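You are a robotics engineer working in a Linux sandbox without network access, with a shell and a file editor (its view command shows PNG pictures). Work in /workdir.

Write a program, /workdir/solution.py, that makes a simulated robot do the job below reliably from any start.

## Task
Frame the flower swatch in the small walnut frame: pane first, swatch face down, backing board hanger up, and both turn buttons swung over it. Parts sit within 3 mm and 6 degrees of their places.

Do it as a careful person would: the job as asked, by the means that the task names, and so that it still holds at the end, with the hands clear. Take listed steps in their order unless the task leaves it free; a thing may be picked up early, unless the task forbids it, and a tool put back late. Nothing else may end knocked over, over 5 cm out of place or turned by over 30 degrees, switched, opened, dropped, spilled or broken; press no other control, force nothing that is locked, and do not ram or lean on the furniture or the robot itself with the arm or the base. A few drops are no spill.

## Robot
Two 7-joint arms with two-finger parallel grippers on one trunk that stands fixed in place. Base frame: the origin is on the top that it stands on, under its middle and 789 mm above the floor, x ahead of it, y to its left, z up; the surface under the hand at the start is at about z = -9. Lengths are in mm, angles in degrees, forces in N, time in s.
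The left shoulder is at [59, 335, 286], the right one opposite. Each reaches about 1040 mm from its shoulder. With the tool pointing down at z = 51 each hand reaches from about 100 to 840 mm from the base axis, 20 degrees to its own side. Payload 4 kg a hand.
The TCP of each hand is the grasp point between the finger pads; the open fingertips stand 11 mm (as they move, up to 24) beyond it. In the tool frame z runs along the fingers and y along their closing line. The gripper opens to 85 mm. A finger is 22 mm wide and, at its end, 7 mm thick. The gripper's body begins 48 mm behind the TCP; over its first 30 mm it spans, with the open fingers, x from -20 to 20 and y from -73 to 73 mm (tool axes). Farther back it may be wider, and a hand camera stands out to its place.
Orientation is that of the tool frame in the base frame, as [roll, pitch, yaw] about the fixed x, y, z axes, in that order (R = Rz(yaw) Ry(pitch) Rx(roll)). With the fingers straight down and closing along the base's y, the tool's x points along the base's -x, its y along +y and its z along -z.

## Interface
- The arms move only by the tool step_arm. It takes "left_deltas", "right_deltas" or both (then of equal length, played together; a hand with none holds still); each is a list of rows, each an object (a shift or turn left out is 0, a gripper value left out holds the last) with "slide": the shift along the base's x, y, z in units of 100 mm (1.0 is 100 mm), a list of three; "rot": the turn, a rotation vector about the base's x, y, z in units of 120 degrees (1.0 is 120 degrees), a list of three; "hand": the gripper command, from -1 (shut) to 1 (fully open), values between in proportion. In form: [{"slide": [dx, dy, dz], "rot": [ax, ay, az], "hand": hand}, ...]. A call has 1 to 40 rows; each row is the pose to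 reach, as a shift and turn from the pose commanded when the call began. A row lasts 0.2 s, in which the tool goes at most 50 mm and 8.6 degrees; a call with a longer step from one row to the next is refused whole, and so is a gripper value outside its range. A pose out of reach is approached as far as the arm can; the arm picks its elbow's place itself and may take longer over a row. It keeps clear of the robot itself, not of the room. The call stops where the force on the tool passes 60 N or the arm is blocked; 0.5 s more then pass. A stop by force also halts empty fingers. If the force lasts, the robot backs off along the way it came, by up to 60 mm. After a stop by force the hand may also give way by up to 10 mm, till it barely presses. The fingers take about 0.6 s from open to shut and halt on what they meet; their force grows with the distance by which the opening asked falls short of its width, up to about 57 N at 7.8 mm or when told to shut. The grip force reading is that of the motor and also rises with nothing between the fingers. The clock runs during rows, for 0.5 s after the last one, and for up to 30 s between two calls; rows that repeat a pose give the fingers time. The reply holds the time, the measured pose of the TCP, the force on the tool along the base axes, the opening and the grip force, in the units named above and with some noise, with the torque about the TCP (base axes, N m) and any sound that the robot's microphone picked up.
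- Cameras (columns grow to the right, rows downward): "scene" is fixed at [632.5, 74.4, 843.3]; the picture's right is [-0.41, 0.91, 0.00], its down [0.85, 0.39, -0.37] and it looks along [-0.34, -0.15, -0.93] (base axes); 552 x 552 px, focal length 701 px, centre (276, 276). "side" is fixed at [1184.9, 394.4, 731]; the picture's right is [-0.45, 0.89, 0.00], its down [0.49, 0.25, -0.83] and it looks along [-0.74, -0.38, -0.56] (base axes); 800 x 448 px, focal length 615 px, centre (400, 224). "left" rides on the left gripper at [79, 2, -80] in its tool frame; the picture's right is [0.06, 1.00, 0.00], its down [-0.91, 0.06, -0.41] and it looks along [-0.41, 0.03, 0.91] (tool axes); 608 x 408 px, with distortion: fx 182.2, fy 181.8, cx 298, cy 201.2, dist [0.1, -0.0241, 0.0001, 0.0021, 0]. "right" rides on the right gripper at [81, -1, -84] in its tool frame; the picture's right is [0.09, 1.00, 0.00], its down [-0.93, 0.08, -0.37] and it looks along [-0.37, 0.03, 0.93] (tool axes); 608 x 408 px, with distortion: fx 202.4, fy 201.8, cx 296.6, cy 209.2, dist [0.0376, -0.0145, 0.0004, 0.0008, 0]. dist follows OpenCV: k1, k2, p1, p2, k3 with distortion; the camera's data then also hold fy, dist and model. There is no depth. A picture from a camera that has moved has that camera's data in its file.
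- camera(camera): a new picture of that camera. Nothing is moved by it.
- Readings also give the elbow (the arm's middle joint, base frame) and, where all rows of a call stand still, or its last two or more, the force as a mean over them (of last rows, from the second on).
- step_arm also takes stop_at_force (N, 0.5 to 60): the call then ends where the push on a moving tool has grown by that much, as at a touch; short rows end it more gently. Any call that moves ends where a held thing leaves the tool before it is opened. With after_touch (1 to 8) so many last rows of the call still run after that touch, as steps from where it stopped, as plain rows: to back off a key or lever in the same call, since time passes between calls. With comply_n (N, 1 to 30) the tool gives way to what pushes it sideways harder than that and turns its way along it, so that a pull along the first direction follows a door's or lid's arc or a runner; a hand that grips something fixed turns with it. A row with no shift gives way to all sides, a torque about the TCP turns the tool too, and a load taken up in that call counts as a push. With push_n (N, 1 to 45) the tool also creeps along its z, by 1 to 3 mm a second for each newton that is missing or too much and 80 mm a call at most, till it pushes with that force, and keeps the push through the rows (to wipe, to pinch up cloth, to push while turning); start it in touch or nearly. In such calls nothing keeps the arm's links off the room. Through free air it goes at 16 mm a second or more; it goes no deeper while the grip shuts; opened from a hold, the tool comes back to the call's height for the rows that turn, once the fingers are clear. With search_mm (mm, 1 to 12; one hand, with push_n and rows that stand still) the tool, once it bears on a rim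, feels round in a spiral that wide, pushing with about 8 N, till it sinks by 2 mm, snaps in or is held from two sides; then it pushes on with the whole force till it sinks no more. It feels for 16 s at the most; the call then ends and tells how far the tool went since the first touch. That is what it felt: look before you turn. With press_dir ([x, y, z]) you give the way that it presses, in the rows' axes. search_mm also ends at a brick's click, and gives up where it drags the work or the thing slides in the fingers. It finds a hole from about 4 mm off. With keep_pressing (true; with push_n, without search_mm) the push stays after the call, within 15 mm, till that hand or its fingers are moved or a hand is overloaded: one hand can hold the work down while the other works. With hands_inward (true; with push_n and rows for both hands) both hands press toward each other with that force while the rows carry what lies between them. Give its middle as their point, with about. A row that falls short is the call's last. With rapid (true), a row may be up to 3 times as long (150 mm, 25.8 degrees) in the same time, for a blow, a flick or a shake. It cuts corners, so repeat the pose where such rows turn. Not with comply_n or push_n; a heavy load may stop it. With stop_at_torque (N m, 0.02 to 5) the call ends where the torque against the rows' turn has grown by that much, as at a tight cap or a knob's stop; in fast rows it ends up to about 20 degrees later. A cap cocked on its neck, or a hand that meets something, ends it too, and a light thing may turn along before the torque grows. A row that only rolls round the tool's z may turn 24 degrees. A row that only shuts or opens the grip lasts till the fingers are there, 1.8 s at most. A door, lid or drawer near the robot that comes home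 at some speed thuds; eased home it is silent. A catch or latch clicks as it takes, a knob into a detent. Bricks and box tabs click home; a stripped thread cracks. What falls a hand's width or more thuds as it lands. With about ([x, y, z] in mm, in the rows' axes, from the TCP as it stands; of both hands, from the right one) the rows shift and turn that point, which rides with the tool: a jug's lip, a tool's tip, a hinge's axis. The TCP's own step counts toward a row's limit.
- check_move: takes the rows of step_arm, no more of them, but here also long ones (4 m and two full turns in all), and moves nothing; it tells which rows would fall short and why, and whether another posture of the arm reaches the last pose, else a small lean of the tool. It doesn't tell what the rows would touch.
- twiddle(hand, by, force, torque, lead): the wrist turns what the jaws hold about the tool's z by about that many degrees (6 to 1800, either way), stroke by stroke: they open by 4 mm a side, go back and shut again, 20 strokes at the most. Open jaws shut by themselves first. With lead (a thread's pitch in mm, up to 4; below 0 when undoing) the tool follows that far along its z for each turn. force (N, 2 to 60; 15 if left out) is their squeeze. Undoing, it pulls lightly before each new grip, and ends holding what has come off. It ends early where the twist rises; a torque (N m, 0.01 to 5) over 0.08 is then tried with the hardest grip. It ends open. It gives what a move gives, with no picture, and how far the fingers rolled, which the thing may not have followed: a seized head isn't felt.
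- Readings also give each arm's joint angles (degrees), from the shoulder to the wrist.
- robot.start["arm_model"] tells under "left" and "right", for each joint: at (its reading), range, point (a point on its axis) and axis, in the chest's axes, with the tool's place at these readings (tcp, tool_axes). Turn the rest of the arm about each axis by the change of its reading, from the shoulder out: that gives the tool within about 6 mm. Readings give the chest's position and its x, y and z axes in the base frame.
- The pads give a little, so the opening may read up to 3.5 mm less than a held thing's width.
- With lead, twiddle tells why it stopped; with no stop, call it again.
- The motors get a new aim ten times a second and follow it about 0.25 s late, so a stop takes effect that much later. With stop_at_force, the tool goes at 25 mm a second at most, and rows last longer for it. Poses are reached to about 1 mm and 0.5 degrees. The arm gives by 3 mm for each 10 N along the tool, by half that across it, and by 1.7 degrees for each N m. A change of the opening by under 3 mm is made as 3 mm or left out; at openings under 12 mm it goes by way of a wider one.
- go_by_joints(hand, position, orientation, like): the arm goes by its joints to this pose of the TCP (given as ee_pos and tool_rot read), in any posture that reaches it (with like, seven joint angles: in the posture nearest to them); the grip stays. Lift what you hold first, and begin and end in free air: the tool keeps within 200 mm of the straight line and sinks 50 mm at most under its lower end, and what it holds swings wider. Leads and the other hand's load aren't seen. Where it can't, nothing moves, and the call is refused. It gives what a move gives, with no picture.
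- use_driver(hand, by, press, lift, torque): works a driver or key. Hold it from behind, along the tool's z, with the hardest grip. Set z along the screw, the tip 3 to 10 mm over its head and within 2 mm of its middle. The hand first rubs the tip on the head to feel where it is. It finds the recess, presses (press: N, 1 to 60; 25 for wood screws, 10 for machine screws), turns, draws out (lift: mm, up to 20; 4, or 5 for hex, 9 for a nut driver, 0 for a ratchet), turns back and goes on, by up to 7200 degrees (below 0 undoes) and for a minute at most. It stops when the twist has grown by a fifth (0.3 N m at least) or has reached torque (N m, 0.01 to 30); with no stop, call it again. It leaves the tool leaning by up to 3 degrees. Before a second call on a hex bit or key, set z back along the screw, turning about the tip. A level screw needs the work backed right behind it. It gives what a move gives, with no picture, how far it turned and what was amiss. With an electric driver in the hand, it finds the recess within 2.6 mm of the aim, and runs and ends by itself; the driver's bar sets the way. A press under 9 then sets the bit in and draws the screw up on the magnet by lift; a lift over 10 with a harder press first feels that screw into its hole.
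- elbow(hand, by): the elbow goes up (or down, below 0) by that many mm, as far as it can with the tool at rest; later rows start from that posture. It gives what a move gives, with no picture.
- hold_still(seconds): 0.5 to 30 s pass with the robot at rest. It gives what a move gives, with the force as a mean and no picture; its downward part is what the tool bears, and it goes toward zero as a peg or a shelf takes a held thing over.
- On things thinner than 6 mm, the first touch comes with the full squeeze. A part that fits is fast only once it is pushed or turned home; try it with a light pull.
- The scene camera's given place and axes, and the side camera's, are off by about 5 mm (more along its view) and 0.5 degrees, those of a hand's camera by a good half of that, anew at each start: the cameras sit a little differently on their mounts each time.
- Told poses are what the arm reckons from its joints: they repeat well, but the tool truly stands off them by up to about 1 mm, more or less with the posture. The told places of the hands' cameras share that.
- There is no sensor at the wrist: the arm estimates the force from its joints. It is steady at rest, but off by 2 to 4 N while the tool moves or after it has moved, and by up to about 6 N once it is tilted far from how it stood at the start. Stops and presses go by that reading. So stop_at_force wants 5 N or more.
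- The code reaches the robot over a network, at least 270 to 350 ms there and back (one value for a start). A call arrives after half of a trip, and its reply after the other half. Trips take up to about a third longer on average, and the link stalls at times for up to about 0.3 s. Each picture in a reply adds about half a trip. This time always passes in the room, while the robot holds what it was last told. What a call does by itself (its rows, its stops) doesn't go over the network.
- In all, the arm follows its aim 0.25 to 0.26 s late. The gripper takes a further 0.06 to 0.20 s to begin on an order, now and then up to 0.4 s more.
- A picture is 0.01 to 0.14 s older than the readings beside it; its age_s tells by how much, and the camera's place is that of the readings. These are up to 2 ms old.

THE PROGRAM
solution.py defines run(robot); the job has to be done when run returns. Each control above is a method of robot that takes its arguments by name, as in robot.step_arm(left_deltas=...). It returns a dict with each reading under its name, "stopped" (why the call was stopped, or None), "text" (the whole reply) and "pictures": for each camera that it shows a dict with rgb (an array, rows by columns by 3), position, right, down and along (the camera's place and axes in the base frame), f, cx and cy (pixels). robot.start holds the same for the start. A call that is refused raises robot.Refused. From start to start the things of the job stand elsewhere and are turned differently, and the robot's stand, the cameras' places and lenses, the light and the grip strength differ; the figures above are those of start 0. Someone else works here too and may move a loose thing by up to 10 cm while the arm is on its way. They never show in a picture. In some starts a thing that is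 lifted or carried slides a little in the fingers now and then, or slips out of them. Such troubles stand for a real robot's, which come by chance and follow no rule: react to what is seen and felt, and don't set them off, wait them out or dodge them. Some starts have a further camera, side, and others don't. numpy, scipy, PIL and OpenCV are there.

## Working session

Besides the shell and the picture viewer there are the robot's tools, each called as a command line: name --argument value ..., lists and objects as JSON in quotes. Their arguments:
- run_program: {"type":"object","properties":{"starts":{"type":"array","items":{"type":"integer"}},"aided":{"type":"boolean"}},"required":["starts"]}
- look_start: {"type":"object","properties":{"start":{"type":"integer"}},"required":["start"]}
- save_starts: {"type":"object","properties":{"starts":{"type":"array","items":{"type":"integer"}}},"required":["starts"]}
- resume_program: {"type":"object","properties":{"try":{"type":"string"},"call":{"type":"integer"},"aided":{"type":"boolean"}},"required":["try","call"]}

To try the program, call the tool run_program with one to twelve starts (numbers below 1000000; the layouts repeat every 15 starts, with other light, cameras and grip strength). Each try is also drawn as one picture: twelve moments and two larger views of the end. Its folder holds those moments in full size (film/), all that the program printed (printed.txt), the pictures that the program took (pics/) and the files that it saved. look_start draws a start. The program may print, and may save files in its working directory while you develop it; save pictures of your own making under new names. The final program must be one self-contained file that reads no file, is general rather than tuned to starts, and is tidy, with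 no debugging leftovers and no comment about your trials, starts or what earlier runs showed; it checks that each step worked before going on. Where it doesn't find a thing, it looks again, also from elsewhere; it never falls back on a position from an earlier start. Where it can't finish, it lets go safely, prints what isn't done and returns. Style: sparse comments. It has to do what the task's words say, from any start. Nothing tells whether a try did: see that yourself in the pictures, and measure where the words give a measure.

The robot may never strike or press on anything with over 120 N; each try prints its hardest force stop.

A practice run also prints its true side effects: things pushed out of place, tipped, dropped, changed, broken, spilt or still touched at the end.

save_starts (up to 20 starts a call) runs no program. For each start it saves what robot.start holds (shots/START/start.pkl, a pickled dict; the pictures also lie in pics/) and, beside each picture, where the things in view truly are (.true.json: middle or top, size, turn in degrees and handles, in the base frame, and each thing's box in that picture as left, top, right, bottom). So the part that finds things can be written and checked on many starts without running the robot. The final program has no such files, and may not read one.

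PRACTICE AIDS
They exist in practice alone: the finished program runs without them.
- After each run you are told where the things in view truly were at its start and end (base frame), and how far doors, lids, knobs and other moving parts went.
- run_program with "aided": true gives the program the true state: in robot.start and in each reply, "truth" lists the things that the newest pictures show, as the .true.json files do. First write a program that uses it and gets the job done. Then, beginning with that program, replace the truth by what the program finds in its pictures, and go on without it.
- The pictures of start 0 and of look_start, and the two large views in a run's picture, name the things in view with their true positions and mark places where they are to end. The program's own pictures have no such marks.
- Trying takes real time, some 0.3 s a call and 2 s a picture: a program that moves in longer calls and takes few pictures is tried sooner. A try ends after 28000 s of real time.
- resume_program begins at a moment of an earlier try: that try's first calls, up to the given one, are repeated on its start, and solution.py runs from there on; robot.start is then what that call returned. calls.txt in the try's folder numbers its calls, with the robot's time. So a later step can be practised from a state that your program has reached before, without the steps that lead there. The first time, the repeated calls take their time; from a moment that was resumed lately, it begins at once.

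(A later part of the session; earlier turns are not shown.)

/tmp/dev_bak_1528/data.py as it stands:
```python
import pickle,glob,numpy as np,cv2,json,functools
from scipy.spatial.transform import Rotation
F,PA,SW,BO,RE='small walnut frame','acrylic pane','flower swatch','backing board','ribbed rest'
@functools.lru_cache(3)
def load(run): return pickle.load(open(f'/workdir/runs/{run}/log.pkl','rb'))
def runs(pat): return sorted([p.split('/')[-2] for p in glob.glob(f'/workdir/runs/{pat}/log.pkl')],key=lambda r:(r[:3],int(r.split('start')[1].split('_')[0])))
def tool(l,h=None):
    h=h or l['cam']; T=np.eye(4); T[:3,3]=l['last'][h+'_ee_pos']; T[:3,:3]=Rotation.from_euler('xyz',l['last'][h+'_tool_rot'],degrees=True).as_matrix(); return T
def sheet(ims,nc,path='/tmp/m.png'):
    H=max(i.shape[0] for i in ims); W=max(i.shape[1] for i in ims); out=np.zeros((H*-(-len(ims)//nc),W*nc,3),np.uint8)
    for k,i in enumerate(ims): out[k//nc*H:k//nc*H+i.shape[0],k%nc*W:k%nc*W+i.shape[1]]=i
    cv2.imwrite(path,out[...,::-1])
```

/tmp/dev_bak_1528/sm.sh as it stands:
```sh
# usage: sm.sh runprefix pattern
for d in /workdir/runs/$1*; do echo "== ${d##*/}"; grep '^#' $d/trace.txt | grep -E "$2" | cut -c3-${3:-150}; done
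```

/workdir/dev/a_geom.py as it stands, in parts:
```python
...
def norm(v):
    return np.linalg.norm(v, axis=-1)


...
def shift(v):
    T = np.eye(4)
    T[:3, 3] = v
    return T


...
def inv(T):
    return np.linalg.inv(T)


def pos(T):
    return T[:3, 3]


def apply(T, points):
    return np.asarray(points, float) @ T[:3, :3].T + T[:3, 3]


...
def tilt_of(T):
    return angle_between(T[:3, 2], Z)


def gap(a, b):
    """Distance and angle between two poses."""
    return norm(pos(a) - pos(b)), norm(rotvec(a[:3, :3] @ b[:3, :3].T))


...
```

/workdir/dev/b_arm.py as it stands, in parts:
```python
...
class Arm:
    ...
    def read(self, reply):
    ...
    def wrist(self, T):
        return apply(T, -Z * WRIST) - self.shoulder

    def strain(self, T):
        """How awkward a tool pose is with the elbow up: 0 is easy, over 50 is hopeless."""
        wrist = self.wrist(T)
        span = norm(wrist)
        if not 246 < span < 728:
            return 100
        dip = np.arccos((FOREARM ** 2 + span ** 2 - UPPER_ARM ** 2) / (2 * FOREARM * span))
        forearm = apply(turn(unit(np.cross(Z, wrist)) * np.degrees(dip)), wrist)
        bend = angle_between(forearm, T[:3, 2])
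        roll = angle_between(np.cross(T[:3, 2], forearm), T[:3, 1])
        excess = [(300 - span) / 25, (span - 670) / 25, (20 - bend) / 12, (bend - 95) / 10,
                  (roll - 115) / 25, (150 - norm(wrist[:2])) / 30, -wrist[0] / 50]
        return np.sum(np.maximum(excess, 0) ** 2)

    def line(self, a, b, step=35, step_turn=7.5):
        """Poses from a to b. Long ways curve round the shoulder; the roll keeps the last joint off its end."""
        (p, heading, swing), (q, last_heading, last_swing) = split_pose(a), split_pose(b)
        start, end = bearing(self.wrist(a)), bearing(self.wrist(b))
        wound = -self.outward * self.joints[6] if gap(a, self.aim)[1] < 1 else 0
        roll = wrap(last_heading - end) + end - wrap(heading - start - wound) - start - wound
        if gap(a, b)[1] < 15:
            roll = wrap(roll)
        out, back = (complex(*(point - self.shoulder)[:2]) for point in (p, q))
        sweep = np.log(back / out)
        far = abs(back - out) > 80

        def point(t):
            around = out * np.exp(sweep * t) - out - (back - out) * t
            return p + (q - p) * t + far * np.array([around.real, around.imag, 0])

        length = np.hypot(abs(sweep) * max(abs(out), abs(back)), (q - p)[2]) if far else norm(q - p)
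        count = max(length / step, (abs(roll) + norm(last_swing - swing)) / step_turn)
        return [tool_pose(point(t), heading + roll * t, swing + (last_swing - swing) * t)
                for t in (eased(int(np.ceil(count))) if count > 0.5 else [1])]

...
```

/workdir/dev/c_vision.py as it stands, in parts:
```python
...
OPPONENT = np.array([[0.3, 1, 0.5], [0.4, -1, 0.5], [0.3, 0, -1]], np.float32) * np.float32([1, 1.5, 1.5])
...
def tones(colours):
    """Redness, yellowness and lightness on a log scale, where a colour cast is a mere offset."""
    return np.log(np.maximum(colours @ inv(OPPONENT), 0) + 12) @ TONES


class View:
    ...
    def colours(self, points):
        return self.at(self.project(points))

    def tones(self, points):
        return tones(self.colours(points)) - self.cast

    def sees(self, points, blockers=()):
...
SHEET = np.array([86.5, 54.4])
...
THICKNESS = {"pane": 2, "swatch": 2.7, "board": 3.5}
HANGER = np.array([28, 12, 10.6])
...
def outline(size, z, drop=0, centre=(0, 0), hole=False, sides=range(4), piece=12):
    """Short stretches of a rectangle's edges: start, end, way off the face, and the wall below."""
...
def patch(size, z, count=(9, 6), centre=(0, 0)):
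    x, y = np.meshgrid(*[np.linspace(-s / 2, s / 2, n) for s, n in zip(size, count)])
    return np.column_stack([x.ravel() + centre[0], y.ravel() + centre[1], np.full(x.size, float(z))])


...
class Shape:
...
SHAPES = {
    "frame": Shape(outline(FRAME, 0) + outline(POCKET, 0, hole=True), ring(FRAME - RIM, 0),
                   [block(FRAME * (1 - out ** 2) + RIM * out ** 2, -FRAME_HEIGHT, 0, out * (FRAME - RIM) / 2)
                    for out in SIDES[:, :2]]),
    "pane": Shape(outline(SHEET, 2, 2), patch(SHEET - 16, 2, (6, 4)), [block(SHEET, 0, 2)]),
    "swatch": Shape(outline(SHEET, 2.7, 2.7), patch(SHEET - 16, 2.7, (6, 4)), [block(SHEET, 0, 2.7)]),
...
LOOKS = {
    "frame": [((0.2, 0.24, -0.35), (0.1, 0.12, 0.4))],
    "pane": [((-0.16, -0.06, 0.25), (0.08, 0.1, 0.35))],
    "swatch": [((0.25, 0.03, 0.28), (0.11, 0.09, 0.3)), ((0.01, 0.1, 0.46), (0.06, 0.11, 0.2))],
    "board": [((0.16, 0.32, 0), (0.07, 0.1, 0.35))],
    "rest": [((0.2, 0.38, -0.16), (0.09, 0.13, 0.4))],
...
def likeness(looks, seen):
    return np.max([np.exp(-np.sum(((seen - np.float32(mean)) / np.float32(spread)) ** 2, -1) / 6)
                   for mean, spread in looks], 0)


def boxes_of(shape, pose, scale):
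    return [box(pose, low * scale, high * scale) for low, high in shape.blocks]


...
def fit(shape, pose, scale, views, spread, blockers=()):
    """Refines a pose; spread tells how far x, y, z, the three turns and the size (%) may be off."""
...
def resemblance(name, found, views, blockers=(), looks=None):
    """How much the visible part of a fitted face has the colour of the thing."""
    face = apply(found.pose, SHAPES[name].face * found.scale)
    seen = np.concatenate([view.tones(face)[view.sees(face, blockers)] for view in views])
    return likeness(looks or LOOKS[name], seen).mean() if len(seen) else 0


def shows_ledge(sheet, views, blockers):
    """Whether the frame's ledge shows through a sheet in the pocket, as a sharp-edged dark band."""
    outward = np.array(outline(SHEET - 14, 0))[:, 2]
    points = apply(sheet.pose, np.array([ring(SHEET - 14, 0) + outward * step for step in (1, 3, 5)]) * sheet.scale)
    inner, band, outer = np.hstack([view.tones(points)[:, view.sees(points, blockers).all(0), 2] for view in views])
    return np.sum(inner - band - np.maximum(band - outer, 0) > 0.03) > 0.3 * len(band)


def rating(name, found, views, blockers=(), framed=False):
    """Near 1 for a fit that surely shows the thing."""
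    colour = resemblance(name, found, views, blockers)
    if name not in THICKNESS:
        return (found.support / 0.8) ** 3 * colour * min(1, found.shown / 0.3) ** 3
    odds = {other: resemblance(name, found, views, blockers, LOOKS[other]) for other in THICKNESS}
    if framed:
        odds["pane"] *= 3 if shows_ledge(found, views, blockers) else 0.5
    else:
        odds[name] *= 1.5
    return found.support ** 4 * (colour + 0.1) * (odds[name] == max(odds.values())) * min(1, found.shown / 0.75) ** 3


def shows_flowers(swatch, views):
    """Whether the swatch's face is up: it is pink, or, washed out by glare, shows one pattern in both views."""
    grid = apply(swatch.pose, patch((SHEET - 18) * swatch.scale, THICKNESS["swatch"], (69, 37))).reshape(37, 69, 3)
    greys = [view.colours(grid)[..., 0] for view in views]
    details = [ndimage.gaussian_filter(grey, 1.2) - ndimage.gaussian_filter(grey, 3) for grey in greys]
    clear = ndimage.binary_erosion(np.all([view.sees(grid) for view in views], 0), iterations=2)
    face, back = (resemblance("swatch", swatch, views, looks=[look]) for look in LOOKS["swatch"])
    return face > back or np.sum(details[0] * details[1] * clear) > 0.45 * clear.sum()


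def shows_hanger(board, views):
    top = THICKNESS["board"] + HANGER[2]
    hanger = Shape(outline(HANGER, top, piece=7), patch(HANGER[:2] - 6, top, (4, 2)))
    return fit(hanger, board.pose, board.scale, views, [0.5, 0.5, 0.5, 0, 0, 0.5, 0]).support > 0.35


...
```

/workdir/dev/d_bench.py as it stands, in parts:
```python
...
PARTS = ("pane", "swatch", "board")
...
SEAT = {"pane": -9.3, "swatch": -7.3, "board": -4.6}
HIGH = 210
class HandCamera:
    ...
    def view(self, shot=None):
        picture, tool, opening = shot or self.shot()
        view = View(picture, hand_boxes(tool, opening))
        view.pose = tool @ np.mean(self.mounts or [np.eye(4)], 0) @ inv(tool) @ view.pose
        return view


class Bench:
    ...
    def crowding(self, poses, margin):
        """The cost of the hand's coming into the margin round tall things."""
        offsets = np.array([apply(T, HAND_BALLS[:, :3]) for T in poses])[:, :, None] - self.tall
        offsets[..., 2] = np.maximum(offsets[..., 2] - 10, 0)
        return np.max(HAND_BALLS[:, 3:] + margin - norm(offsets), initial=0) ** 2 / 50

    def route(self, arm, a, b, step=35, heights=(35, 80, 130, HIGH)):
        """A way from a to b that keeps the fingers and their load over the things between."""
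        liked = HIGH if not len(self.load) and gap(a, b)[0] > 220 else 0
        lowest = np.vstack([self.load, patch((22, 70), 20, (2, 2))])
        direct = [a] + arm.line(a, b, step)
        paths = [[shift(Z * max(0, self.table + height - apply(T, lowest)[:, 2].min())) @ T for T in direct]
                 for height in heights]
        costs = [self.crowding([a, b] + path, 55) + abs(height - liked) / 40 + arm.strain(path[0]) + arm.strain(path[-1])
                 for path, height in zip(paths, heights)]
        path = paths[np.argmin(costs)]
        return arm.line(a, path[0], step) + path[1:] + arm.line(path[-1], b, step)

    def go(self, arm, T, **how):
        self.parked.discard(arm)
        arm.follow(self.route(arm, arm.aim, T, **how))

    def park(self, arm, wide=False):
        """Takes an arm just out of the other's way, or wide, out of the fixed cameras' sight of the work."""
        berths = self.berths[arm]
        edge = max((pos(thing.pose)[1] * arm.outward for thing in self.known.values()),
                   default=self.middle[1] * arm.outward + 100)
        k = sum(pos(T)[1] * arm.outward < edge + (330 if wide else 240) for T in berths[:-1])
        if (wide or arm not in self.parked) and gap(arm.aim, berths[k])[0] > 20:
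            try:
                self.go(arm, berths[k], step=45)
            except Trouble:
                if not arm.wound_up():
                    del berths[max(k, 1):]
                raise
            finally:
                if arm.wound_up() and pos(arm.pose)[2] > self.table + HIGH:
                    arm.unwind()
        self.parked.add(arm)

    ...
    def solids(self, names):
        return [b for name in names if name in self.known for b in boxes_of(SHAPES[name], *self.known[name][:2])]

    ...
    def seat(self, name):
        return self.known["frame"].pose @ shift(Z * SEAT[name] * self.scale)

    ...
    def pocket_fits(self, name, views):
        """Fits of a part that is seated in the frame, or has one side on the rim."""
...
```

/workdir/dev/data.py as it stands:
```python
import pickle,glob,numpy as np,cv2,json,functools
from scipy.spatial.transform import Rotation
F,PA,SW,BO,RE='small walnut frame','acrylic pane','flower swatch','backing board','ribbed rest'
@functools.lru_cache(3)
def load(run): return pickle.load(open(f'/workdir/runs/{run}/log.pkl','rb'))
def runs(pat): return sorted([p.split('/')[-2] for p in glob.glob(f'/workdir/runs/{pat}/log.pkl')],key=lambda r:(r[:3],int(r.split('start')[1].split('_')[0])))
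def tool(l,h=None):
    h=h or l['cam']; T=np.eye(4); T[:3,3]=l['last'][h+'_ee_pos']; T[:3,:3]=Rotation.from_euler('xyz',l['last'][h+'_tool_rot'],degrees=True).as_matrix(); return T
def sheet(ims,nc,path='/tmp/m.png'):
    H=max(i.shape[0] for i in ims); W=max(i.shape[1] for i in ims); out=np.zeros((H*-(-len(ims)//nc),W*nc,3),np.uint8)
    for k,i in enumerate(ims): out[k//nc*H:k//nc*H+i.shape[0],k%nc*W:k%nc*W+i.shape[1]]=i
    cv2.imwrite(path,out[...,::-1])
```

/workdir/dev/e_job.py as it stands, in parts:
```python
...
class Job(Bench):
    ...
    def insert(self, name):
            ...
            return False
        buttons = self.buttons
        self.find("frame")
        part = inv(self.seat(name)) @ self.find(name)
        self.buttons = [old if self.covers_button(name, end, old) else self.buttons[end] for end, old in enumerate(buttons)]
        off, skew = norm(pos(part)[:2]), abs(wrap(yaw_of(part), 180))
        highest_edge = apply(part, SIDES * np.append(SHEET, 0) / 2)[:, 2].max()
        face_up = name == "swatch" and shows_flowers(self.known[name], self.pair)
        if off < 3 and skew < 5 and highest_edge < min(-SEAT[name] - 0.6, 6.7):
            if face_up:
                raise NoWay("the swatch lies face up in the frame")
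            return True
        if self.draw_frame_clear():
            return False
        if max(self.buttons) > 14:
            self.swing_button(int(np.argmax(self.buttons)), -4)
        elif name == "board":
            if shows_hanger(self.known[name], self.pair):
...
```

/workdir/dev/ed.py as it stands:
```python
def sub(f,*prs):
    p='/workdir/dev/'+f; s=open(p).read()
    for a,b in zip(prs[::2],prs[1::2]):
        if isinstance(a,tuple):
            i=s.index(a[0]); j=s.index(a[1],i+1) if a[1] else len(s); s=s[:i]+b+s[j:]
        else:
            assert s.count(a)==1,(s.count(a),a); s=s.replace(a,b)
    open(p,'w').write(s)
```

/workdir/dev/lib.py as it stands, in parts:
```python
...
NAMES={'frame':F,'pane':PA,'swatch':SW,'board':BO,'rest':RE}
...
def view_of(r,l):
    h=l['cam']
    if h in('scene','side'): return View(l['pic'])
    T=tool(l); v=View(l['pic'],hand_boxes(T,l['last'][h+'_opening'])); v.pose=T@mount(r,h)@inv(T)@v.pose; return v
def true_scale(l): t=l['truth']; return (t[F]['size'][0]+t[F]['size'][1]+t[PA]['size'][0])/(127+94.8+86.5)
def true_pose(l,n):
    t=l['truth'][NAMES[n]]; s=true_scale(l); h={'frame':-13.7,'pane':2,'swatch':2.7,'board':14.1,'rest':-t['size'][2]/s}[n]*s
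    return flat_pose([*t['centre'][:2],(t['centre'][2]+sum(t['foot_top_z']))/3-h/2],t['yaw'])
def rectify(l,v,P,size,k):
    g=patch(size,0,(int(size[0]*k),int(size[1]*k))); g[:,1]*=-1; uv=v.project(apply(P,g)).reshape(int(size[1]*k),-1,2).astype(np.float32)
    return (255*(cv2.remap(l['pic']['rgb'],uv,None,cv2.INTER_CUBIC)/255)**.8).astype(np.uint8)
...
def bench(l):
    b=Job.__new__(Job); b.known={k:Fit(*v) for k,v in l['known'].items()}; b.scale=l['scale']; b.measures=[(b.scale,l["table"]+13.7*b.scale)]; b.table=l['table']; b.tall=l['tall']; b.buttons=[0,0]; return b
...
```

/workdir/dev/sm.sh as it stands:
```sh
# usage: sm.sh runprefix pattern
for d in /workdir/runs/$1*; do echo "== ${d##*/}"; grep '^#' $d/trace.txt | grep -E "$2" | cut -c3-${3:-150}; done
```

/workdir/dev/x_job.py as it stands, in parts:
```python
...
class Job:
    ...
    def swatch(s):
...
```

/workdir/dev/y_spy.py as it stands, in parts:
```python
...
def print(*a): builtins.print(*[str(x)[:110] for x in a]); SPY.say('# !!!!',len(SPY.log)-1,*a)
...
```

```bash
cd /workdir/dev && sh sm.sh 030 'unwind|!!!|scoop_up' 200 | grep -v 'approach\|pinched' | head -60; grep -h 'out of reach,' ../runs/030_*/trace.txt | sed -E 's/\(1 is at the shoulder\)//; s/out of reach, approached as far as the arm can//; s/F \[[^]]*\]//' | cut -c1-260
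```

```text
== 030_start149
!!!! 34 Trying again: a pose was out of reach
!!!! 177 Trying again: a pose was out of reach
!!!! 177 Not done: seating the swatch, seating the board, swinging both buttons over the board
== 030_start162
!!!! 39 Trying again: a pose was out of reach
44 scoop_up:swatch 35 -1 6.8 -0.0 0 right
!!!! 61 The swatch is framed.
== 030_start163
39 scoop_up:swatch 35 1 6.2 -0.0 0 right
!!!! 47 Trying again: the swatch was not found
!!!! 90 The swatch is framed.
== 030_start164
!!!! 42 Trying again: a pose was out of reach
57 scoop_up:swatch 35 -1 5.9 -0.0 15 right
!!!! 74 The swatch is framed.
== 030_start179
unwind right [-136.0, 48.9, -101.9, 97.0, 47.7, 94.2, 7.8] [-86.4, 10.7, -1.5, 98.7, 0.5, 70.4, 60.0]
64 scoop_up:swatch 35 -1 7.5 -0.0 15 right
!!!! 77 Trying again: a pose was out of reach
!!!! 89 Trying again: a pose was out of reach
!!!! 97 The swatch is framed.
== 030_start194
!!!! 41 Trying again: a pose was out of reach
66 scoop_up:swatch 35 -1 6.2 -0.0 15 right
!!!! 84 Trying again: a pose was out of reach
!!!! 92 The swatch is framed.
   take:board r 40 t 216.8 [-107.9, -542.5, 284.8]  o 85.0 0.0 [  49    6 -176  116   -1   66 -175] right hand : row 30 (row 30: joint 3, 7 at its end ; short by 9.0 mm and 3.0 degrees)
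   find:swatch l 30 t 2063.7 [173.2, -243.2, 212.7]  o 85.0 0.0 [ 94  30  27  90 -27  45   4] left hand : row 5 (row 5: the arm would meet the other arm; short by 6.0 mm and 0.0 degrees)
    l 25 t 2064.8 [173.2, -243.2, 212.8]  o 85.0 0.1 [ 94  30  27  90 -27  45   4] left hand : row 1 (row 1: the arm would meet the other arm; short by 18.0 mm and 0.0 degrees)
    l 32 t 286.0 [169.9, -343.6, 102.3]  o 84.7 0.0 [ 80  63  -2  39   2  78 -43] left hand : row 2 (row 2: the arm would meet the other arm; short by 12.0 mm and 0.0 degrees)
   find:swatch l 30 t 339.7 [177.3, -271.2, 165.4]  o 85.1 0.1 [ 86  48  15  60 -12  74 -13] left hand : row 3 (row 3: the arm would meet the other arm; short by 15.0 mm and 0.0 degrees)
    l 30 t 625.9 [177.3, -271.0, 169.6]  o 85.1 0.1 [ 65  52 -33  58  26  77 -35] left hand : row 3 (row 3: the arm would meet the other arm; short by 11.0 mm and 0.0 degrees)
   find:board l 18 t 605.6 [47.0, -192.3, 225.1]  o 84.7 0.0 [86 30 -5 83 -1 63 30] left hand : row 7 (row 7: the arm would meet the other arm; short by 24.0 mm and 3.0 degrees)
   find:frame l 8 t 747.0 [177.4, -271.1, 93.7]  o 85.1 0.1 [ 57  63 -55  63  49  75 -49] left hand : row 6 (row 6: the arm would meet the robot's body; short by 5.0 mm and 0.0 degrees)
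   find:swatch l 30 t 330.3 [177.2, -271.6, 163.7]  o 85.3 0.0 [ 85  48  13  60 -10  73 -14] left hand : row 3 (row 3: the arm would meet the other arm; short by 18.0 mm and 0.0 degrees)
   swing_button l 18 t 665.1 [273.6, -282.1, 33.9]  o 2.7 69.5 [  96   85   94   58  -88   96 -176] left hand : row 13 (row 13: joint 7 at its end ; short by 2.0 mm and 6.0 degrees)
   back_off l 5 t 668.2 [272.1, -281.9, 57.4]  o 15.0 0.0 [  96   82   92   57  -84   96 -176] left hand : row 4 (row 4: joint 7 at its end ; short by 5.0 mm and 1.0 degrees)
   back_off l 6 t 671.3 [270.4, -282.2, 77.3]  o 26.9 0.1 [  96   81   94   57  -85   98 -175] left hand : row 4 (row 4: joint 7 at its end ; short by 7.0 mm and 0.0 degrees)
```

```bash
cd /workdir/dev && awk '/refresh_rest/{n++} n>=2' ../runs/030_start149/trace.txt | sed -E 's/row [0-9, ]+\(/(/; s/\(1 is at the shoulder\)//; s/hand would fall short//; s/; another.*//' | head -30 | cut -c1-150; grep -n -B45 'was not found' ../runs/030_start163/trace.txt | grep -v check_move | cut -c1-130
```

```text
# 65 refresh_rest sup0.77 err[13.2 -0.2  0.7] yaw0.3 tilt0.0/0
    r 27 t 526.8 [89.6, -703.3, 285.2] F [-0.1, 0.5, -1.6] o 85.0 0.0 [ 123  -14 -140   98   -9   72   74]
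   go_by_joints REFUSED it found no way there; nothing moved
   check_move r 26 right : (row 20: joint 1, 3 at its end ; short by 8.0 mm and 3.0 degrees
   check_move r 26 right : (row 20: joint 1, 3 at its end ; short by 11.0 mm and 4.0 degrees
   check_move r 32 right : (row 19: joint 1, 3 at its end ; short by 15.0 mm and 17.0 degrees
   check_move r 26 right : (row 20: joint 1, 3 at its end ; short by 14.0 mm and 5.0 degrees
   check_move r 31 right : (row 17: joint 1, 3 at its end ; short by 8.0 mm and 7.0 degrees
   check_move r 26 right : (row 20: joint 1, 3 at its end ; short by 8.0 mm and 3.0 degrees
   check_move r 26 right : (row 20: joint 1, 3 at its end ; short by 11.0 mm and 4.0 degrees
   check_move r 32 right : (row 19: joint 1, 3 at its end ; short by 15.0 mm and 17.0 degrees
   check_move r 26 right : (row 20: joint 1, 3 at its end ; short by 14.0 mm and 5.0 degrees
   check_move r 31 right : (row 17: joint 1, 3 at its end ; short by 8.0 mm and 7.0 degrees
   check_move r 24 right : (row 18: joint 1, 3 at its end ; short by 8.0 mm and 3.0 degrees
   check_move r 24 right : (row 18: joint 1, 3 at its end ; short by 11.0 mm and 4.0 degrees
   check_move r 31 right : (row 18: joint 1, 3 at its end ; short by 15.0 mm and 17.0 degrees
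   check_move r 24 right : (row 18: joint 1, 3 at its end ; short by 14.0 mm and 5.0 degrees
   check_move r 30 right : (row 16: joint 1, 3 at its end ; short by 8.0 mm and 7.0 degrees
   check_move r 23 right : (row 18: joint 1, 3 at its end ; short by 32.0 mm and 15.0 degrees
   check_move r 23 right : (row 18: joint 1, 3 at its end ; short by 37.0 mm and 17.0 degrees
   check_move r 24 right : (row 18: joint 1, 3 at its end ; short by 15.0 mm and 6.0 degrees
   check_move r 23 right : (row 18: joint 1, 3 at its end ; short by 32.0 mm and 15.0 degrees
   check_move r 23 right : (row 18: joint 1, 3 at its end ; short by 37.0 mm and 17.0 degrees
   check_move r 24 right : (row 18: joint 1, 3 at its end ; short by 15.0 mm and 6.0 degrees
   check_move r 25 right : (row 19: joint 1, 3 at its end ; short by 45.0 mm and 24.0 degrees
   check_move r 22 right : (row 17: joint 1, 3 at its end ; short by 32.0 mm and 15.0 degrees
   check_move r 25 right : (row 18: joint 1, 3 at its end ; short by 23.0 mm and 9.0 degrees
   check_move r 22 right : (row 17: joint 1, 3 at its end ; short by 37.0 mm and 17.0 degrees
   check_move r 23 right : (row 17: joint 1, 3 at its end ; short by 15.0 mm and 6.0 degrees
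   check_move l 16 left : (row 11: the arm would meet the other arm; short by 41.0 mm and 1.0 degrees
191-   pic 40 right /lay_in
192-# 40 frame_in sup0.66 err[ 0.8 -0.4  0.2] yaw-0.1 tilt0.0/0
193-   lay_in r 5 t 294.0 [307.6, -203.8, 76.7] F [-1.1, 0.8, -0.2] o 2.7 67.4 [-21  46 -73 134  63  51  83]
194-      ~ swatch [308.0, -203.0, 48.0] -2.0 88 [23.0, 73.0]
195-   lay_in r 12 t 297.3 [307.0, -203.7, 57.9] F [-0.9, 0.3, 0.1] o 2.7 67.1 [-19  49 -69 135  68  49  78]
196-      ~ swatch [308.0, -203.0, 29.0] -2.0 88 [4.0, 54.0]
197-   lay_in r 4 t 298.9 [307.4, -203.5, 62.1] F [-0.6, 0.1, -0.5] o 2.7 67.1 [-20  48 -70 135  67  49  79]
198-      ~ swatch [308.0, -203.0, 33.0] -2.0 88 [8.0, 58.0]
199-   lay_in r 8 t 301.3 [303.3, -213.9, 60.4] F [-0.6, 0.0, -0.7] o 2.7 67.2 [ -7  48 -61 126  55  60  65]
200-      ~ swatch [301.0, -220.0, 32.0] -22.0 102 [7.0, 57.0]
201-   lay_in r 2 t 302.7 [303.3, -213.9, 60.5] F [-0.6, 0.0, -0.6] o 14.1 0.0 [ -7  48 -61 126  55  59  65]
202-      ~ swatch [302.0, -219.0, 28.0] -22.0 110 [4.0, 52.0]
203-   lay_in r 6 t 304.8 [301.7, -217.1, 47.3] F [-0.4, 0.1, -0.4] o 14.1 0.0 [ -6  49 -59 127  58  58  63]
204-   lay_in r 4 t 306.6 [301.8, -217.2, 47.3] F [-0.2, 0.0, -0.4] o 49.6 0.0 [ -6  49 -59 127  58  58  63]
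205-      ~ swatch [305.0, -211.0, 23.0] -22.0 133 [4.0, 43.0]
206-   lay_in r 26 t 312.6 [308.9, -199.6, 32.8] F [-1.2, 1.1, -0.4] o 49.6 0.0 [-13  48 -60 136  73  42  55]
207-      ~ frame [307.0, -205.0, 5.0] -22.0 0 [-2.0, 11.0]
208-      ~ pane [307.0, -205.0, 3.0] -22.0 0 [2.0, 4.0]
209-      ~ swatch [307.0, -206.0, 5.0] -22.0 180 [4.0, 7.0]
210-   lay_in r 2 t 313.9 [308.9, -199.6, 32.9] F [-1.1, 1.1, -0.2] o 49.6 0.0 [-13  48 -60 136  73  42  55]
211-   lay_in r 5 t 315.7 [309.1, -199.7, 63.0] F [-0.1, -0.2, -1.5] o 49.6 0.0 [-17  44 -66 134  64  45  62]
212-# 40 lay_in
213-   find:frame r 29 t 322.3 [343.0, -573.2, 285.6] F [0.8, 0.3, -1.8] o 49.6 0.1 [-88  21 -64  98  19  74  40]
215-   find:frame l 29 t 329.3 [333.9, -151.4, 99.0] F [0.5, -0.7, -1.0] o 85.3 0.2 [ 55  45 -10  80   8  56   1]
216-   pic 41 left /find:frame
217-   find:frame l 8 t 332.3 [251.5, -186.1, 99.0] F [1.9, 0.3, 0.1] o 85.3 0.2 [65 45 -8 80  7 56 -8]
218-   pic 42 left /find:frame
219-# 42 find:frame sup0.75 s0.915 err[-0.1  0.3 -0.6] yaw-0.0 tilt0.0/0 [ 3. -0.] [0.0, 0.0]
220-   find:swatch l 26 t 339.5 [432.8, 334.3, 285.4] F [-0.2, -1.4, -1.4] o 85.3 0.1 [-1 11  0 99  0 71 61]
221-   find:swatch r 12 t 342.8 [92.3, -703.8, 285.7] F [-1.5, 0.9, -0.8] o 49.6 0.0 [-125   17  -51   98   14   72   46]
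222-   pic 43 scene /find:swatch
223-   pic 44 side /find:swatch
225-   find:swatch l 22 t 351.6 [174.1, -94.1, 288.7] F [0.2, 0.4, 0.6] o 85.3 0.0 [ 52  13 -25  98   3  59  12]
226-   pic 45 left /find:swatch
228-   find:swatch l 19 t 358.2 [432.7, 334.7, 285.8] F [-0.4, -2.1, -1.5] o 85.3 0.1 [-1 10  0 99  0 71 61]
230-   find:swatch r 27 t 367.9 [174.5, -314.1, 288.5] F [-0.8, -0.3, 0.3] o 49.6 0.1 [-30 -31 -31 127  -3  80 -87]
231-   find:swatch r 2 t 369.6 [177.9, -313.9, 290.1] F [7.6, 0.4, 1.1] o 84.8 0.1 [-30 -30 -31 127  -3  80 -87]
232-   pic 46 right /find:swatch
234-   find:swatch r 33 t 379.1 [224.0, -54.4, 288.7] F [-0.9, 0.1, 0.5] o 85.3 0.1 [ 24  -3 -26 114 -10  60  44]
235-   pic 47 right /find:swatch
236:# !!!! 47 Trying again: the swatch was not found
```

```bash
cd /workdir/dev && sh sm.sh 030_start163 '.' 130 | awk '/not found/{f=1} f' | head -24; cat > t51.py <<'E'
exec(open('lib.py').read())
r='030_start163'; L=load(r); ims=[]
for i in (41,):
    V=[view_of(r,L[k]) for k in(i,i+1)]; b=bench(L[i+2]); b.pair=V
    for f in b.pocket_fits('swatch',V):
        bl=b.solids(['board']); p=inv(b.seat('swatch'))@f.pose
        print(pos(p),tilt_of(p),f.support,f.shown,rating('swatch',f,V,bl,True),{o:round(float(resemblance('swatch',f,V,bl,LOOKS[o])),2) for o in THICKNESS},shows_ledge(f,V,bl))
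    print([np.median(v.tones(apply(f.pose,SHAPES['swatch'].face)),0) for v in V])
    for k,v in zip((i,i+1),V): ims.append(rectify(L[k],v,b.seat('swatch'),(140,110),3))
sheet(ims+[L[41]['pic']['rgb']],3)
E
python t51.py
```

```text
!!!! 47 Trying again: the swatch was not found
47 back_off
49 find:frame sup0.77 s0.915 err[ 0.   0.1 -0.1] yaw-0.0 tilt0.0/0 [3. 0.] [0.0, 0.0]
62 map_tall_things 43 70 [459.9  65.1 104.4]
67 find:swatch sup0.86 s0.918 err[-0.4  0.9  0.6] yaw0.0 tilt2.3/180 REL [0.4 0.4 0.4] 0.1 2.3
67 find:frame sup0.78 s0.916 err[-0.1  0.1 -0.4] yaw-0.0 tilt0.0/0 [0. 3.] [0.0, 0.0]
69 find:board sup0.97 s0.915 err[-0.   0.9  0.5] yaw-0.1 tilt2.4/0
79 map_tall_things 57 1 [  64.7 -160.7  113.1]
80 approach:board left
80 take:board cost1.9 lean15 floorFalse w11.0 o11.1 sq8.0 [0.  0.  8.3]
81 in_hand:board err[1.3 0.4 0.3] yaw0.1 tilt0.6/3
81 frame_in sup0.81 err[ 0.3  0.  -0.3] yaw0.0 tilt0.0/0
82 in_hand:board err[-0.1  1.2  0.1] yaw0.0 tilt0.5/2
82 frame_in sup0.92 err[ 0.4  0.3 -0.3] yaw-0.1 tilt0.0/0
82 drop_in:board
84 find:frame sup0.73 s0.916 err[ 0.1  0.2 -0.3] yaw-0.0 tilt0.0/0 [4. 1.] [0.0, 0.0]
84 find:board sup0.95 s0.916 err[-0.3  0.8  0.4] yaw-0.0 tilt1.6/0 REL [0.2 0.6 0.6] 0.0 1.6
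84 find:frame sup0.73 s0.916 err[ 0.1  0.2 -0.3] yaw-0.0 tilt0.0/0 [4. 1.] [0.0, 0.0]
84 find:board sup0.95 s0.916 err[-0.3  0.8  0.4] yaw-0.0 tilt1.6/0 REL [0.2 0.6 0.7] 0.0 1.6
85 approach:frame left
85 swing_button (1, 90) [4. 1.] [89.1, 0.0]
87 find:frame sup0.65 s0.917 err[ 0.1  0.5 -1.7] yaw-0.1 tilt0.0/0 [ 3. 89.] [89.1, 0.0]
87 find:frame sup0.66 s0.917 err[ 0.1  0.5 -1.7] yaw-0.1 tilt0.0/0 [ 3. 89.] [89.1, 0.0]
87 find:board sup0.92 s0.912 err[-0.2  0.8  1.1] yaw-0.3 tilt1.8/0 REL [0.3 0.6 1.5] -0.2 1.8
[0.22 0.49 0.31] 1.4810410984362916 0.7057298188167019 0.8409090909090909 0.0 {'pane': 0.05, 'swatch': 0.53, 'board': 0.63} False
[0.17 0.46 0.5 ] 1.9107325542252604 0.712119835373982 0.8409090909090909 0.0 {'pane': 0.05, 'swatch': 0.53, 'board': 0.63} False
[0.23 0.48 0.58] 2.76940165839583 0.7317570912172175 1.0 0.0 {'pane': 0.05, 'swatch': 0.53, 'board': 0.63} False
[0.28 0.45 0.65] 1.899751778187993 0.7044646144938949 0.8409090909090909 0.0 {'pane': 0.05, 'swatch': 0.53, 'board': 0.63} False
[0.23 0.65 0.38] 0.8716666928359238 0.6740098630811295 0.8409090909090909 0.0 {'pane': 0.05, 'swatch': 0.53, 'board': 0.63} False
[array([0.12, 0.18, 0.29], dtype=float32), array([0.15, 0.19, 0.24], dtype=float32)]
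```

View /tmp/m.png

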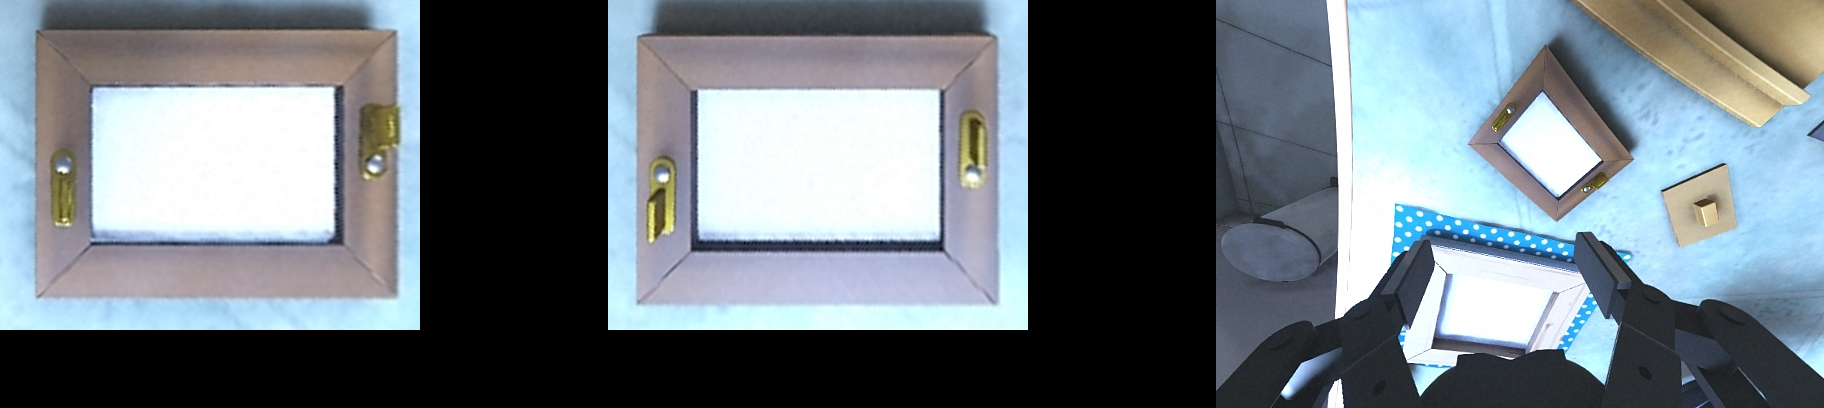

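```bash
cd /workdir/dev && cat > t52.py <<'E'
exec(open('lib.py').read())
import sys
from multiprocessing import Pool
def hang(board, views):
    top = THICKNESS["board"] + HANGER[2]
    hanger = Shape(outline(HANGER, top, piece=7), patch(HANGER[:2] - 6, top, (4, 2)))
    return fit(hanger, board.pose, board.scale, views, [0.5, 0.5, 0.5, 0, 0, 0.5, 0]).support
def flo(swatch, views):
    grid = apply(swatch.pose, patch((SHEET - 18) * swatch.scale, THICKNESS["swatch"], (69, 37))).reshape(37, 69, 3)
    greys = [view.colours(grid)[..., 0] for view in views]
    details = [ndimage.gaussian_filter(grey, 1.2) - ndimage.gaussian_filter(grey, 3) for grey in greys]
    clear = ndimage.binary_erosion(np.all([view.sees(grid) for view in views], 0), iterations=2)
    return np.sum(details[0] * details[1] * clear)/max(1,clear.sum())
def one(r):
    try: L=load(r)
    except Exception: return []
    out=[]
    I=[i for i in range(len(L)-1) if L[i]['tag'].startswith('/find') and L[i]['tag']==L[i+1]['tag'] and L[i]['cam']==L[i+1]['cam'] in('left','right') and abs(gap(tool(L[i]),tool(L[i+1]))[0]-90)<3]
    for i in I[:22]:
        b=L[i+1]; T=b['truth']
        if not all(k in T for k in(F,PA,SW,BO)): continue
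        V=[view_of(r,L[i]),view_of(r,b)]; s=true_scale(b); fr=true_pose(b,'frame')
        foc=(apply(tool(L[i]),[37,0,88])+apply(tool(b),[37,0,88]))/2
        inp=[n for n in PARTS if norm((pos(true_pose(b,n))-pos(fr))[:2])<3.5 and abs(pos(true_pose(b,n))[2]-pos(fr)[2]-SEAT[n]*s)<1.6]
        for n in PARTS:
            P=true_pose(b,n); t=T[NAMES[n]]['tilt']
            if norm((pos(P)-foc)[:2])>55 or 6<t<174: continue
            if n in inp[:-1]: continue
            if n!='board' and norm((pos(true_pose(b,'board'))-pos(P))[:2])<80: continue
            bl=boxes_of(SHAPES['frame'],fr,s)
            f=fit(SHAPES[n],P,s,V,[2.5,2.5,1.5,1.5,1.5,2,0],bl)
            fb=fit(SHAPES['board'],fr@shift(Z*SEAT['board']*s),s,V,[2.5,2.5,.8,1.5,1.5,2,0],bl) if n in inp else f
            face=apply(f.pose,SHAPES[n].face*s); ff=apply(fr,SHAPES['frame'].face*s)
            out.append(dict(r=r,i=i,n=n,down=t>90,framed=n in inp,hang=hang(fb,V),flo=flo(f,V),rgb=[v.colours(face)@inv(OPPONENT) for v in V],cast=[v.cast for v in V],ft=[np.median(tones(v.colours(ff)),0) for v in V],ledge=shows_ledge(f,V,[]) if n in inp else None))
    return out
with Pool(2) as p: R=sum(p.map(one,[r for r in runs('0*') if int(r[:3])>=11 and r[:3] not in('024','025','026')]),[])
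pickle.dump(R,open('/tmp/cues.pkl','wb')); print(len(R))
E
time python t52.py; cat > t53.py <<'E'
exec(open('lib.py').read())
R=pickle.load(open('/tmp/cues.pkl','rb'))
pc=lambda v:(len(v),np.percentile(v,[0,1,5,50,95,99,100]))
for n in PARTS:
  for fr in(0,1):
    print('hang',n,fr,*pc([x['hang'] for x in R if x['n']==n and x['framed']==fr and not(n=='board' and x['down'])]))
for d in(0,1):
    S=[x for x in R if x['n']=='swatch' and x['down']==d]
    print('flo',d,*pc([x['flo'] for x in S]))
    for x in S:
        t=np.concatenate([tones(c@OPPONENT)-k for c,k in zip(x['rgb'],x['cast'])]); x['ratio']=np.log(likeness(LOOKS['swatch'][:1],t).mean()/likeness(LOOKS['swatch'][1:],t).mean())
    print('ratio',d,*pc([x['ratio'] for x in S]))
    for x in sorted(S,key=lambda x:x['flo']*(1-2*d))[:6]: print('  ',x['r'],x['i'],round(x['flo'],2),round(x['ratio'],2),np.median(x['rgb'][0],0))
    for x in sorted(S,key=lambda x:x['ratio']*(1-2*d))[:6]: print('   r',x['r'],x['i'],round(x['flo'],2),round(x['ratio'],2),np.median(x['rgb'][0],0))
for n in PARTS: print('ledge',n,np.mean([x['ledge'] for x in R if x['n']==n and x['framed']]))
E
python t53.py
```

```text
1155
hang pane 0 135 [0.   0.   0.01 0.05 0.1  0.12 0.2 ]
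hang pane 1 234 [0.   0.   0.01 0.02 0.13 0.2  0.34]
hang swatch 0 188 [0.   0.   0.   0.12 0.19 0.24 0.25]
hang swatch 1 159 [0.   0.   0.   0.01 0.17 0.2  0.22]
hang board 0 170 [0.75 0.76 0.82 0.92 0.96 0.97 0.97]
hang board 1 250 [0.75 0.84 0.86 0.94 0.98 0.99 0.99]
flo 0 180 [ 0.87  1.09  1.8  14.75 41.46 47.69 50.72]
ratio 0 180 [-0.73 -0.48 -0.06  1.72  2.66  2.88  2.89]
   011_start13 33 0.87 -0.47 [254.85 254.91 254.9 ]
   011_start13 37 0.98 -0.38 [254.68 254.59 254.68]
   011_start13 53 1.12 -0.46 [254.95 253.93 254.92]
   011_start13 29 1.14 -0.09 [254.85 254.72 254.69]
   018_start116 25 1.19 -0.5 [255.   254.93 254.96]
   012_start13 70 1.37 0.03 [255.   253.67 255.  ]
   r 027_start143 48 3.21 -0.73 [254.47 249.63 254.4 ]
   r 018_start116 25 1.19 -0.5 [255.   254.93 254.96]
   r 011_start13 33 0.87 -0.47 [254.85 254.91 254.9 ]
   r 011_start13 53 1.12 -0.46 [254.95 253.93 254.92]
   r 011_start13 37 0.98 -0.38 [254.68 254.59 254.68]
   r 011_start13 49 1.71 -0.36 [254.94 253.96 255.  ]
flo 1 167 [-0.06 -0.05 -0.01  0.02  0.23  0.39  0.52]
ratio 1 167 [-1.42 -1.34 -1.12 -0.95 -0.51 -0.06  0.37]
   020_start124 44 0.52 -0.97 [239.21 226.37 237.37]
   018_start122 66 0.41 -0.84 [198.96 213.08 234.42]
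   018_start122 95 0.38 -0.91 [197.92 212.77 232.82]
   018_start122 37 0.36 -0.83 [179.65 194.97 202.69]
   018_start122 28 0.33 -0.84 [200.05 217.34 225.05]
   018_start122 75 0.32 -0.85 [178.53 193.56 201.02]
   r 030_start163 48 -0.0 0.37 [252.34 254.49 254.38]
   r 030_start163 41 0.0 0.27 [253.95 254.42 254.45]
   r 022_start127 35 0.0 -0.22 [252.81 252.55 249.34]
   r 022_start127 39 0.0 -0.23 [252.77 252.84 249.82]
   r 022_start128 38 0.03 -0.43 [253.87 253.61 254.48]
   r 030_start163 66 -0.0 -0.43 [254.49 254.44 254.22]
ledge pane 0.8547008547008547
ledge swatch 0.0
ledge board 0.0
real	1m0.167s
user	1m46.514s
sys	0m3.123s
```

```bash
cd /workdir/dev && cat > t53.py <<'E'
exec(open('lib.py').read())
R=pickle.load(open('/tmp/cues.pkl','rb'))
print(np.percentile([k for x in R for k in x['cast']],[0,2,50,98,100],axis=0))
def tn(c,k,new):
    s=tones(c@OPPONENT); burnt=np.clip((s[...,2:]-5.5)/.06,0,1)*new
    return s-k*(1-burnt*[1,1,0])
for new in(0,1):
  print('new',new)
  for n in PARTS:
    for fr in(0,1):
        M=[]
        for x in R:
            if x['n']!=n or x['framed']!=fr: continue
            t=np.concatenate([tn(c,k,new) for c,k in zip(x['rgb'],x['cast'])])
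            o={m:likeness(LOOKS[m],t).mean() for m in PARTS}; col=o[n]
            if fr:
                o['pane']*=3 if x['ledge'] else .5
                if new: o['board']*=3 if x['hang']>.5 else .3
            else: o[n]*=1.5
            w=max((m for m in PARTS if m!=n),key=o.get)
            M.append((round(float(np.log(o[n]/o[w])),2),w[:2],round(float(col),2),x['r'][1:3]+x['r'][9:],x['i']))
        print(n,fr,len(M),sum(m[0]<0 for m in M),sorted(M)[:4],min(m[2] for m in M))
E
python t53.py
```

```text
[[-0.19 -0.3   4.75]
 [-0.12 -0.25  4.84]
 [-0.03 -0.14  5.08]
 [ 0.06 -0.02  5.39]
 [ 0.09  0.03  5.51]]
new 0
pane 0 135 2 [(-0.68, 'sw', 0.24, '20124', 59), (-0.13, 'sw', 0.5, '22129', 18), (0.11, 'sw', 0.57, '27141', 11), (0.38, 'sw', 0.59, '18118', 18)] 0.24
pane 1 234 34 [(-5.34, 'sw', 0.01, '22129', 49), (-5.11, 'sw', 0.01, '22129', 60), (-5.05, 'sw', 0.01, '22129', 56), (-4.53, 'sw', 0.02, '22129', 64)] 0.01
swatch 0 188 0 [(0.12, 'pa', 0.49, '27142', 45), (0.35, 'pa', 0.63, '27122', 44), (0.39, 'pa', 0.62, '27122', 42), (0.52, 'pa', 0.64, '27149', 50)] 0.49
swatch 1 159 2 [(-0.17, 'bo', 0.53, '30163', 41), (-0.03, 'bo', 0.58, '30163', 48), (0.42, 'pa', 0.52, '18122', 28), (0.43, 'bo', 0.7, '22136', 48)] 0.52
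board 0 189 0 [(1.08, 'sw', 0.79, '1213', 11), (1.08, 'sw', 0.8, '1113', 11), (1.1, 'sw', 0.8, '1313', 11), (1.25, 'sw', 0.82, '1313', 32)] 0.5
board 1 250 0 [(0.42, 'sw', 0.72, '1313', 41), (0.48, 'sw', 0.73, '1313', 44), (0.83, 'sw', 0.84, '18126', 33), (0.84, 'sw', 0.85, '30162', 57)] 0.69
new 1
pane 0 135 1 [(-0.67, 'sw', 0.25, '20124', 59), (0.11, 'sw', 0.57, '27141', 11), (0.27, 'sw', 0.63, '22129', 18), (0.42, 'sw', 0.67, '22129', 11)] 0.25
pane 1 234 34 [(-5.11, 'sw', 0.01, '22129', 60), (-4.99, 'sw', 0.01, '22129', 49), (-4.61, 'sw', 0.02, '22129', 56), (-4.53, 'sw', 0.02, '22129', 64)] 0.01
swatch 0 188 0 [(0.07, 'pa', 0.52, '27122', 44), (0.19, 'pa', 0.56, '27122', 42), (0.47, 'pa', 0.56, '27142', 45), (0.52, 'pa', 0.64, '27149', 50)] 0.52
swatch 1 159 0 [(0.42, 'pa', 0.52, '18122', 28), (0.46, 'pa', 0.54, '18122', 37), (0.5, 'pa', 0.56, '18122', 75), (0.61, 'pa', 0.59, '18122', 95)] 0.52
board 0 189 0 [(1.02, 'sw', 0.7, '18116', 31), (1.08, 'sw', 0.79, '1213', 11), (1.08, 'sw', 0.8, '1113', 11), (1.1, 'sw', 0.8, '1313', 11)] 0.5
board 1 250 0 [(1.47, 'sw', 0.7, '1313', 41), (1.56, 'sw', 0.72, '1313', 44), (1.93, 'sw', 0.84, '18126', 33), (1.94, 'sw', 0.85, '30162', 57)] 0.69
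```

```bash
cd /workdir/dev && python - <<'E'
from ed import sub
sub('c_vision.py',
'''        return tones(self.colours(points)) - self.cast
''','''        """Tones against those of the room; what is burnt out to white has no tint to take off."""
        seen = tones(self.colours(points))
        burnt = np.clip((seen[..., 2:] - 5.5) / 0.06, 0, 1)
        return seen - self.cast * (1 - burnt * np.float32([1, 1, 0]))
''',
'''        odds["pane"] *= 3 if shows_ledge(found, views, blockers) else 0.5
''','''        odds["pane"] *= 3 if shows_ledge(found, views, blockers) else 0.5
        odds["board"] *= 3 if shows_hanger(found, views) else 0.5
''',
'''    return face > back or np.sum(details[0] * details[1] * clear) > 0.45 * clear.sum()
''','''    pattern = np.sum(details[0] * details[1] * clear) / max(clear.sum(), 1)
    return max(pattern, 0.2) ** 2 * face > 0.2 * back
''',
'0.5, 0]).support > 0.35','0.5, 0]).support > 0.42')
sub('b_arm.py','sweep = np.log(back / out)','sweep = np.log(back) - np.log(out)',
'Long ways curve round the shoulder; the roll keeps the last joint off its end.','Long ways curve round the shoulder\'s front; the roll keeps the last joint off its end.',
'''(150 - norm(wrist[:2])) / 30, -wrist[0] / 50]''','''(150 - norm(wrist[:2])) / 30, -wrist[0] / 50,
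                  (200 - norm(pos(T) - self.shoulder)) / 15]''')
sub('d_bench.py',
('    def route','    def go('),
'''    def route(self, arm, a, b, step=30, heights=(35, 80, 130, HIGH)):
        """A way from a to b that keeps the fingers and their load over the things between; an empty hand arches high."""
        lowest = np.vstack([self.load, patch((22, 70), 20, (2, 2))])
        direct = [a] + arm.line(a, b, step)
        arch = [0 if len(self.load) else min(35 + min(norm(pos(T - end)[:2]) for end in (a, b)), HIGH) for T in direct]
        paths = [[shift(Z * max(0, self.table + max(height, least) - apply(T, lowest)[:, 2].min())) @ T
                  for T, least in zip(direct, arch)] for height in heights]
        path = paths[np.argmin([self.crowding([a, b] + path, 55) + height / 40 for path, height in zip(paths, heights)])]
        return arm.line(a, path[0], step) + path[1:] + arm.line(path[-1], b, step)

''',
'self.go(arm, berths[k], step=45)','self.go(arm, berths[k])')
sub('e_job.py',
'''        if off < 3 and skew < 5 and highest_edge < min(-SEAT[name] - 0.6, 6.7):
''','''        if off < 3 and skew < 5 and highest_edge < min(-SEAT[name] - 0.6, 6.7):
''')
E
sh mk.sh y_spy.py
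```

```text
1674 ../solution.py
```

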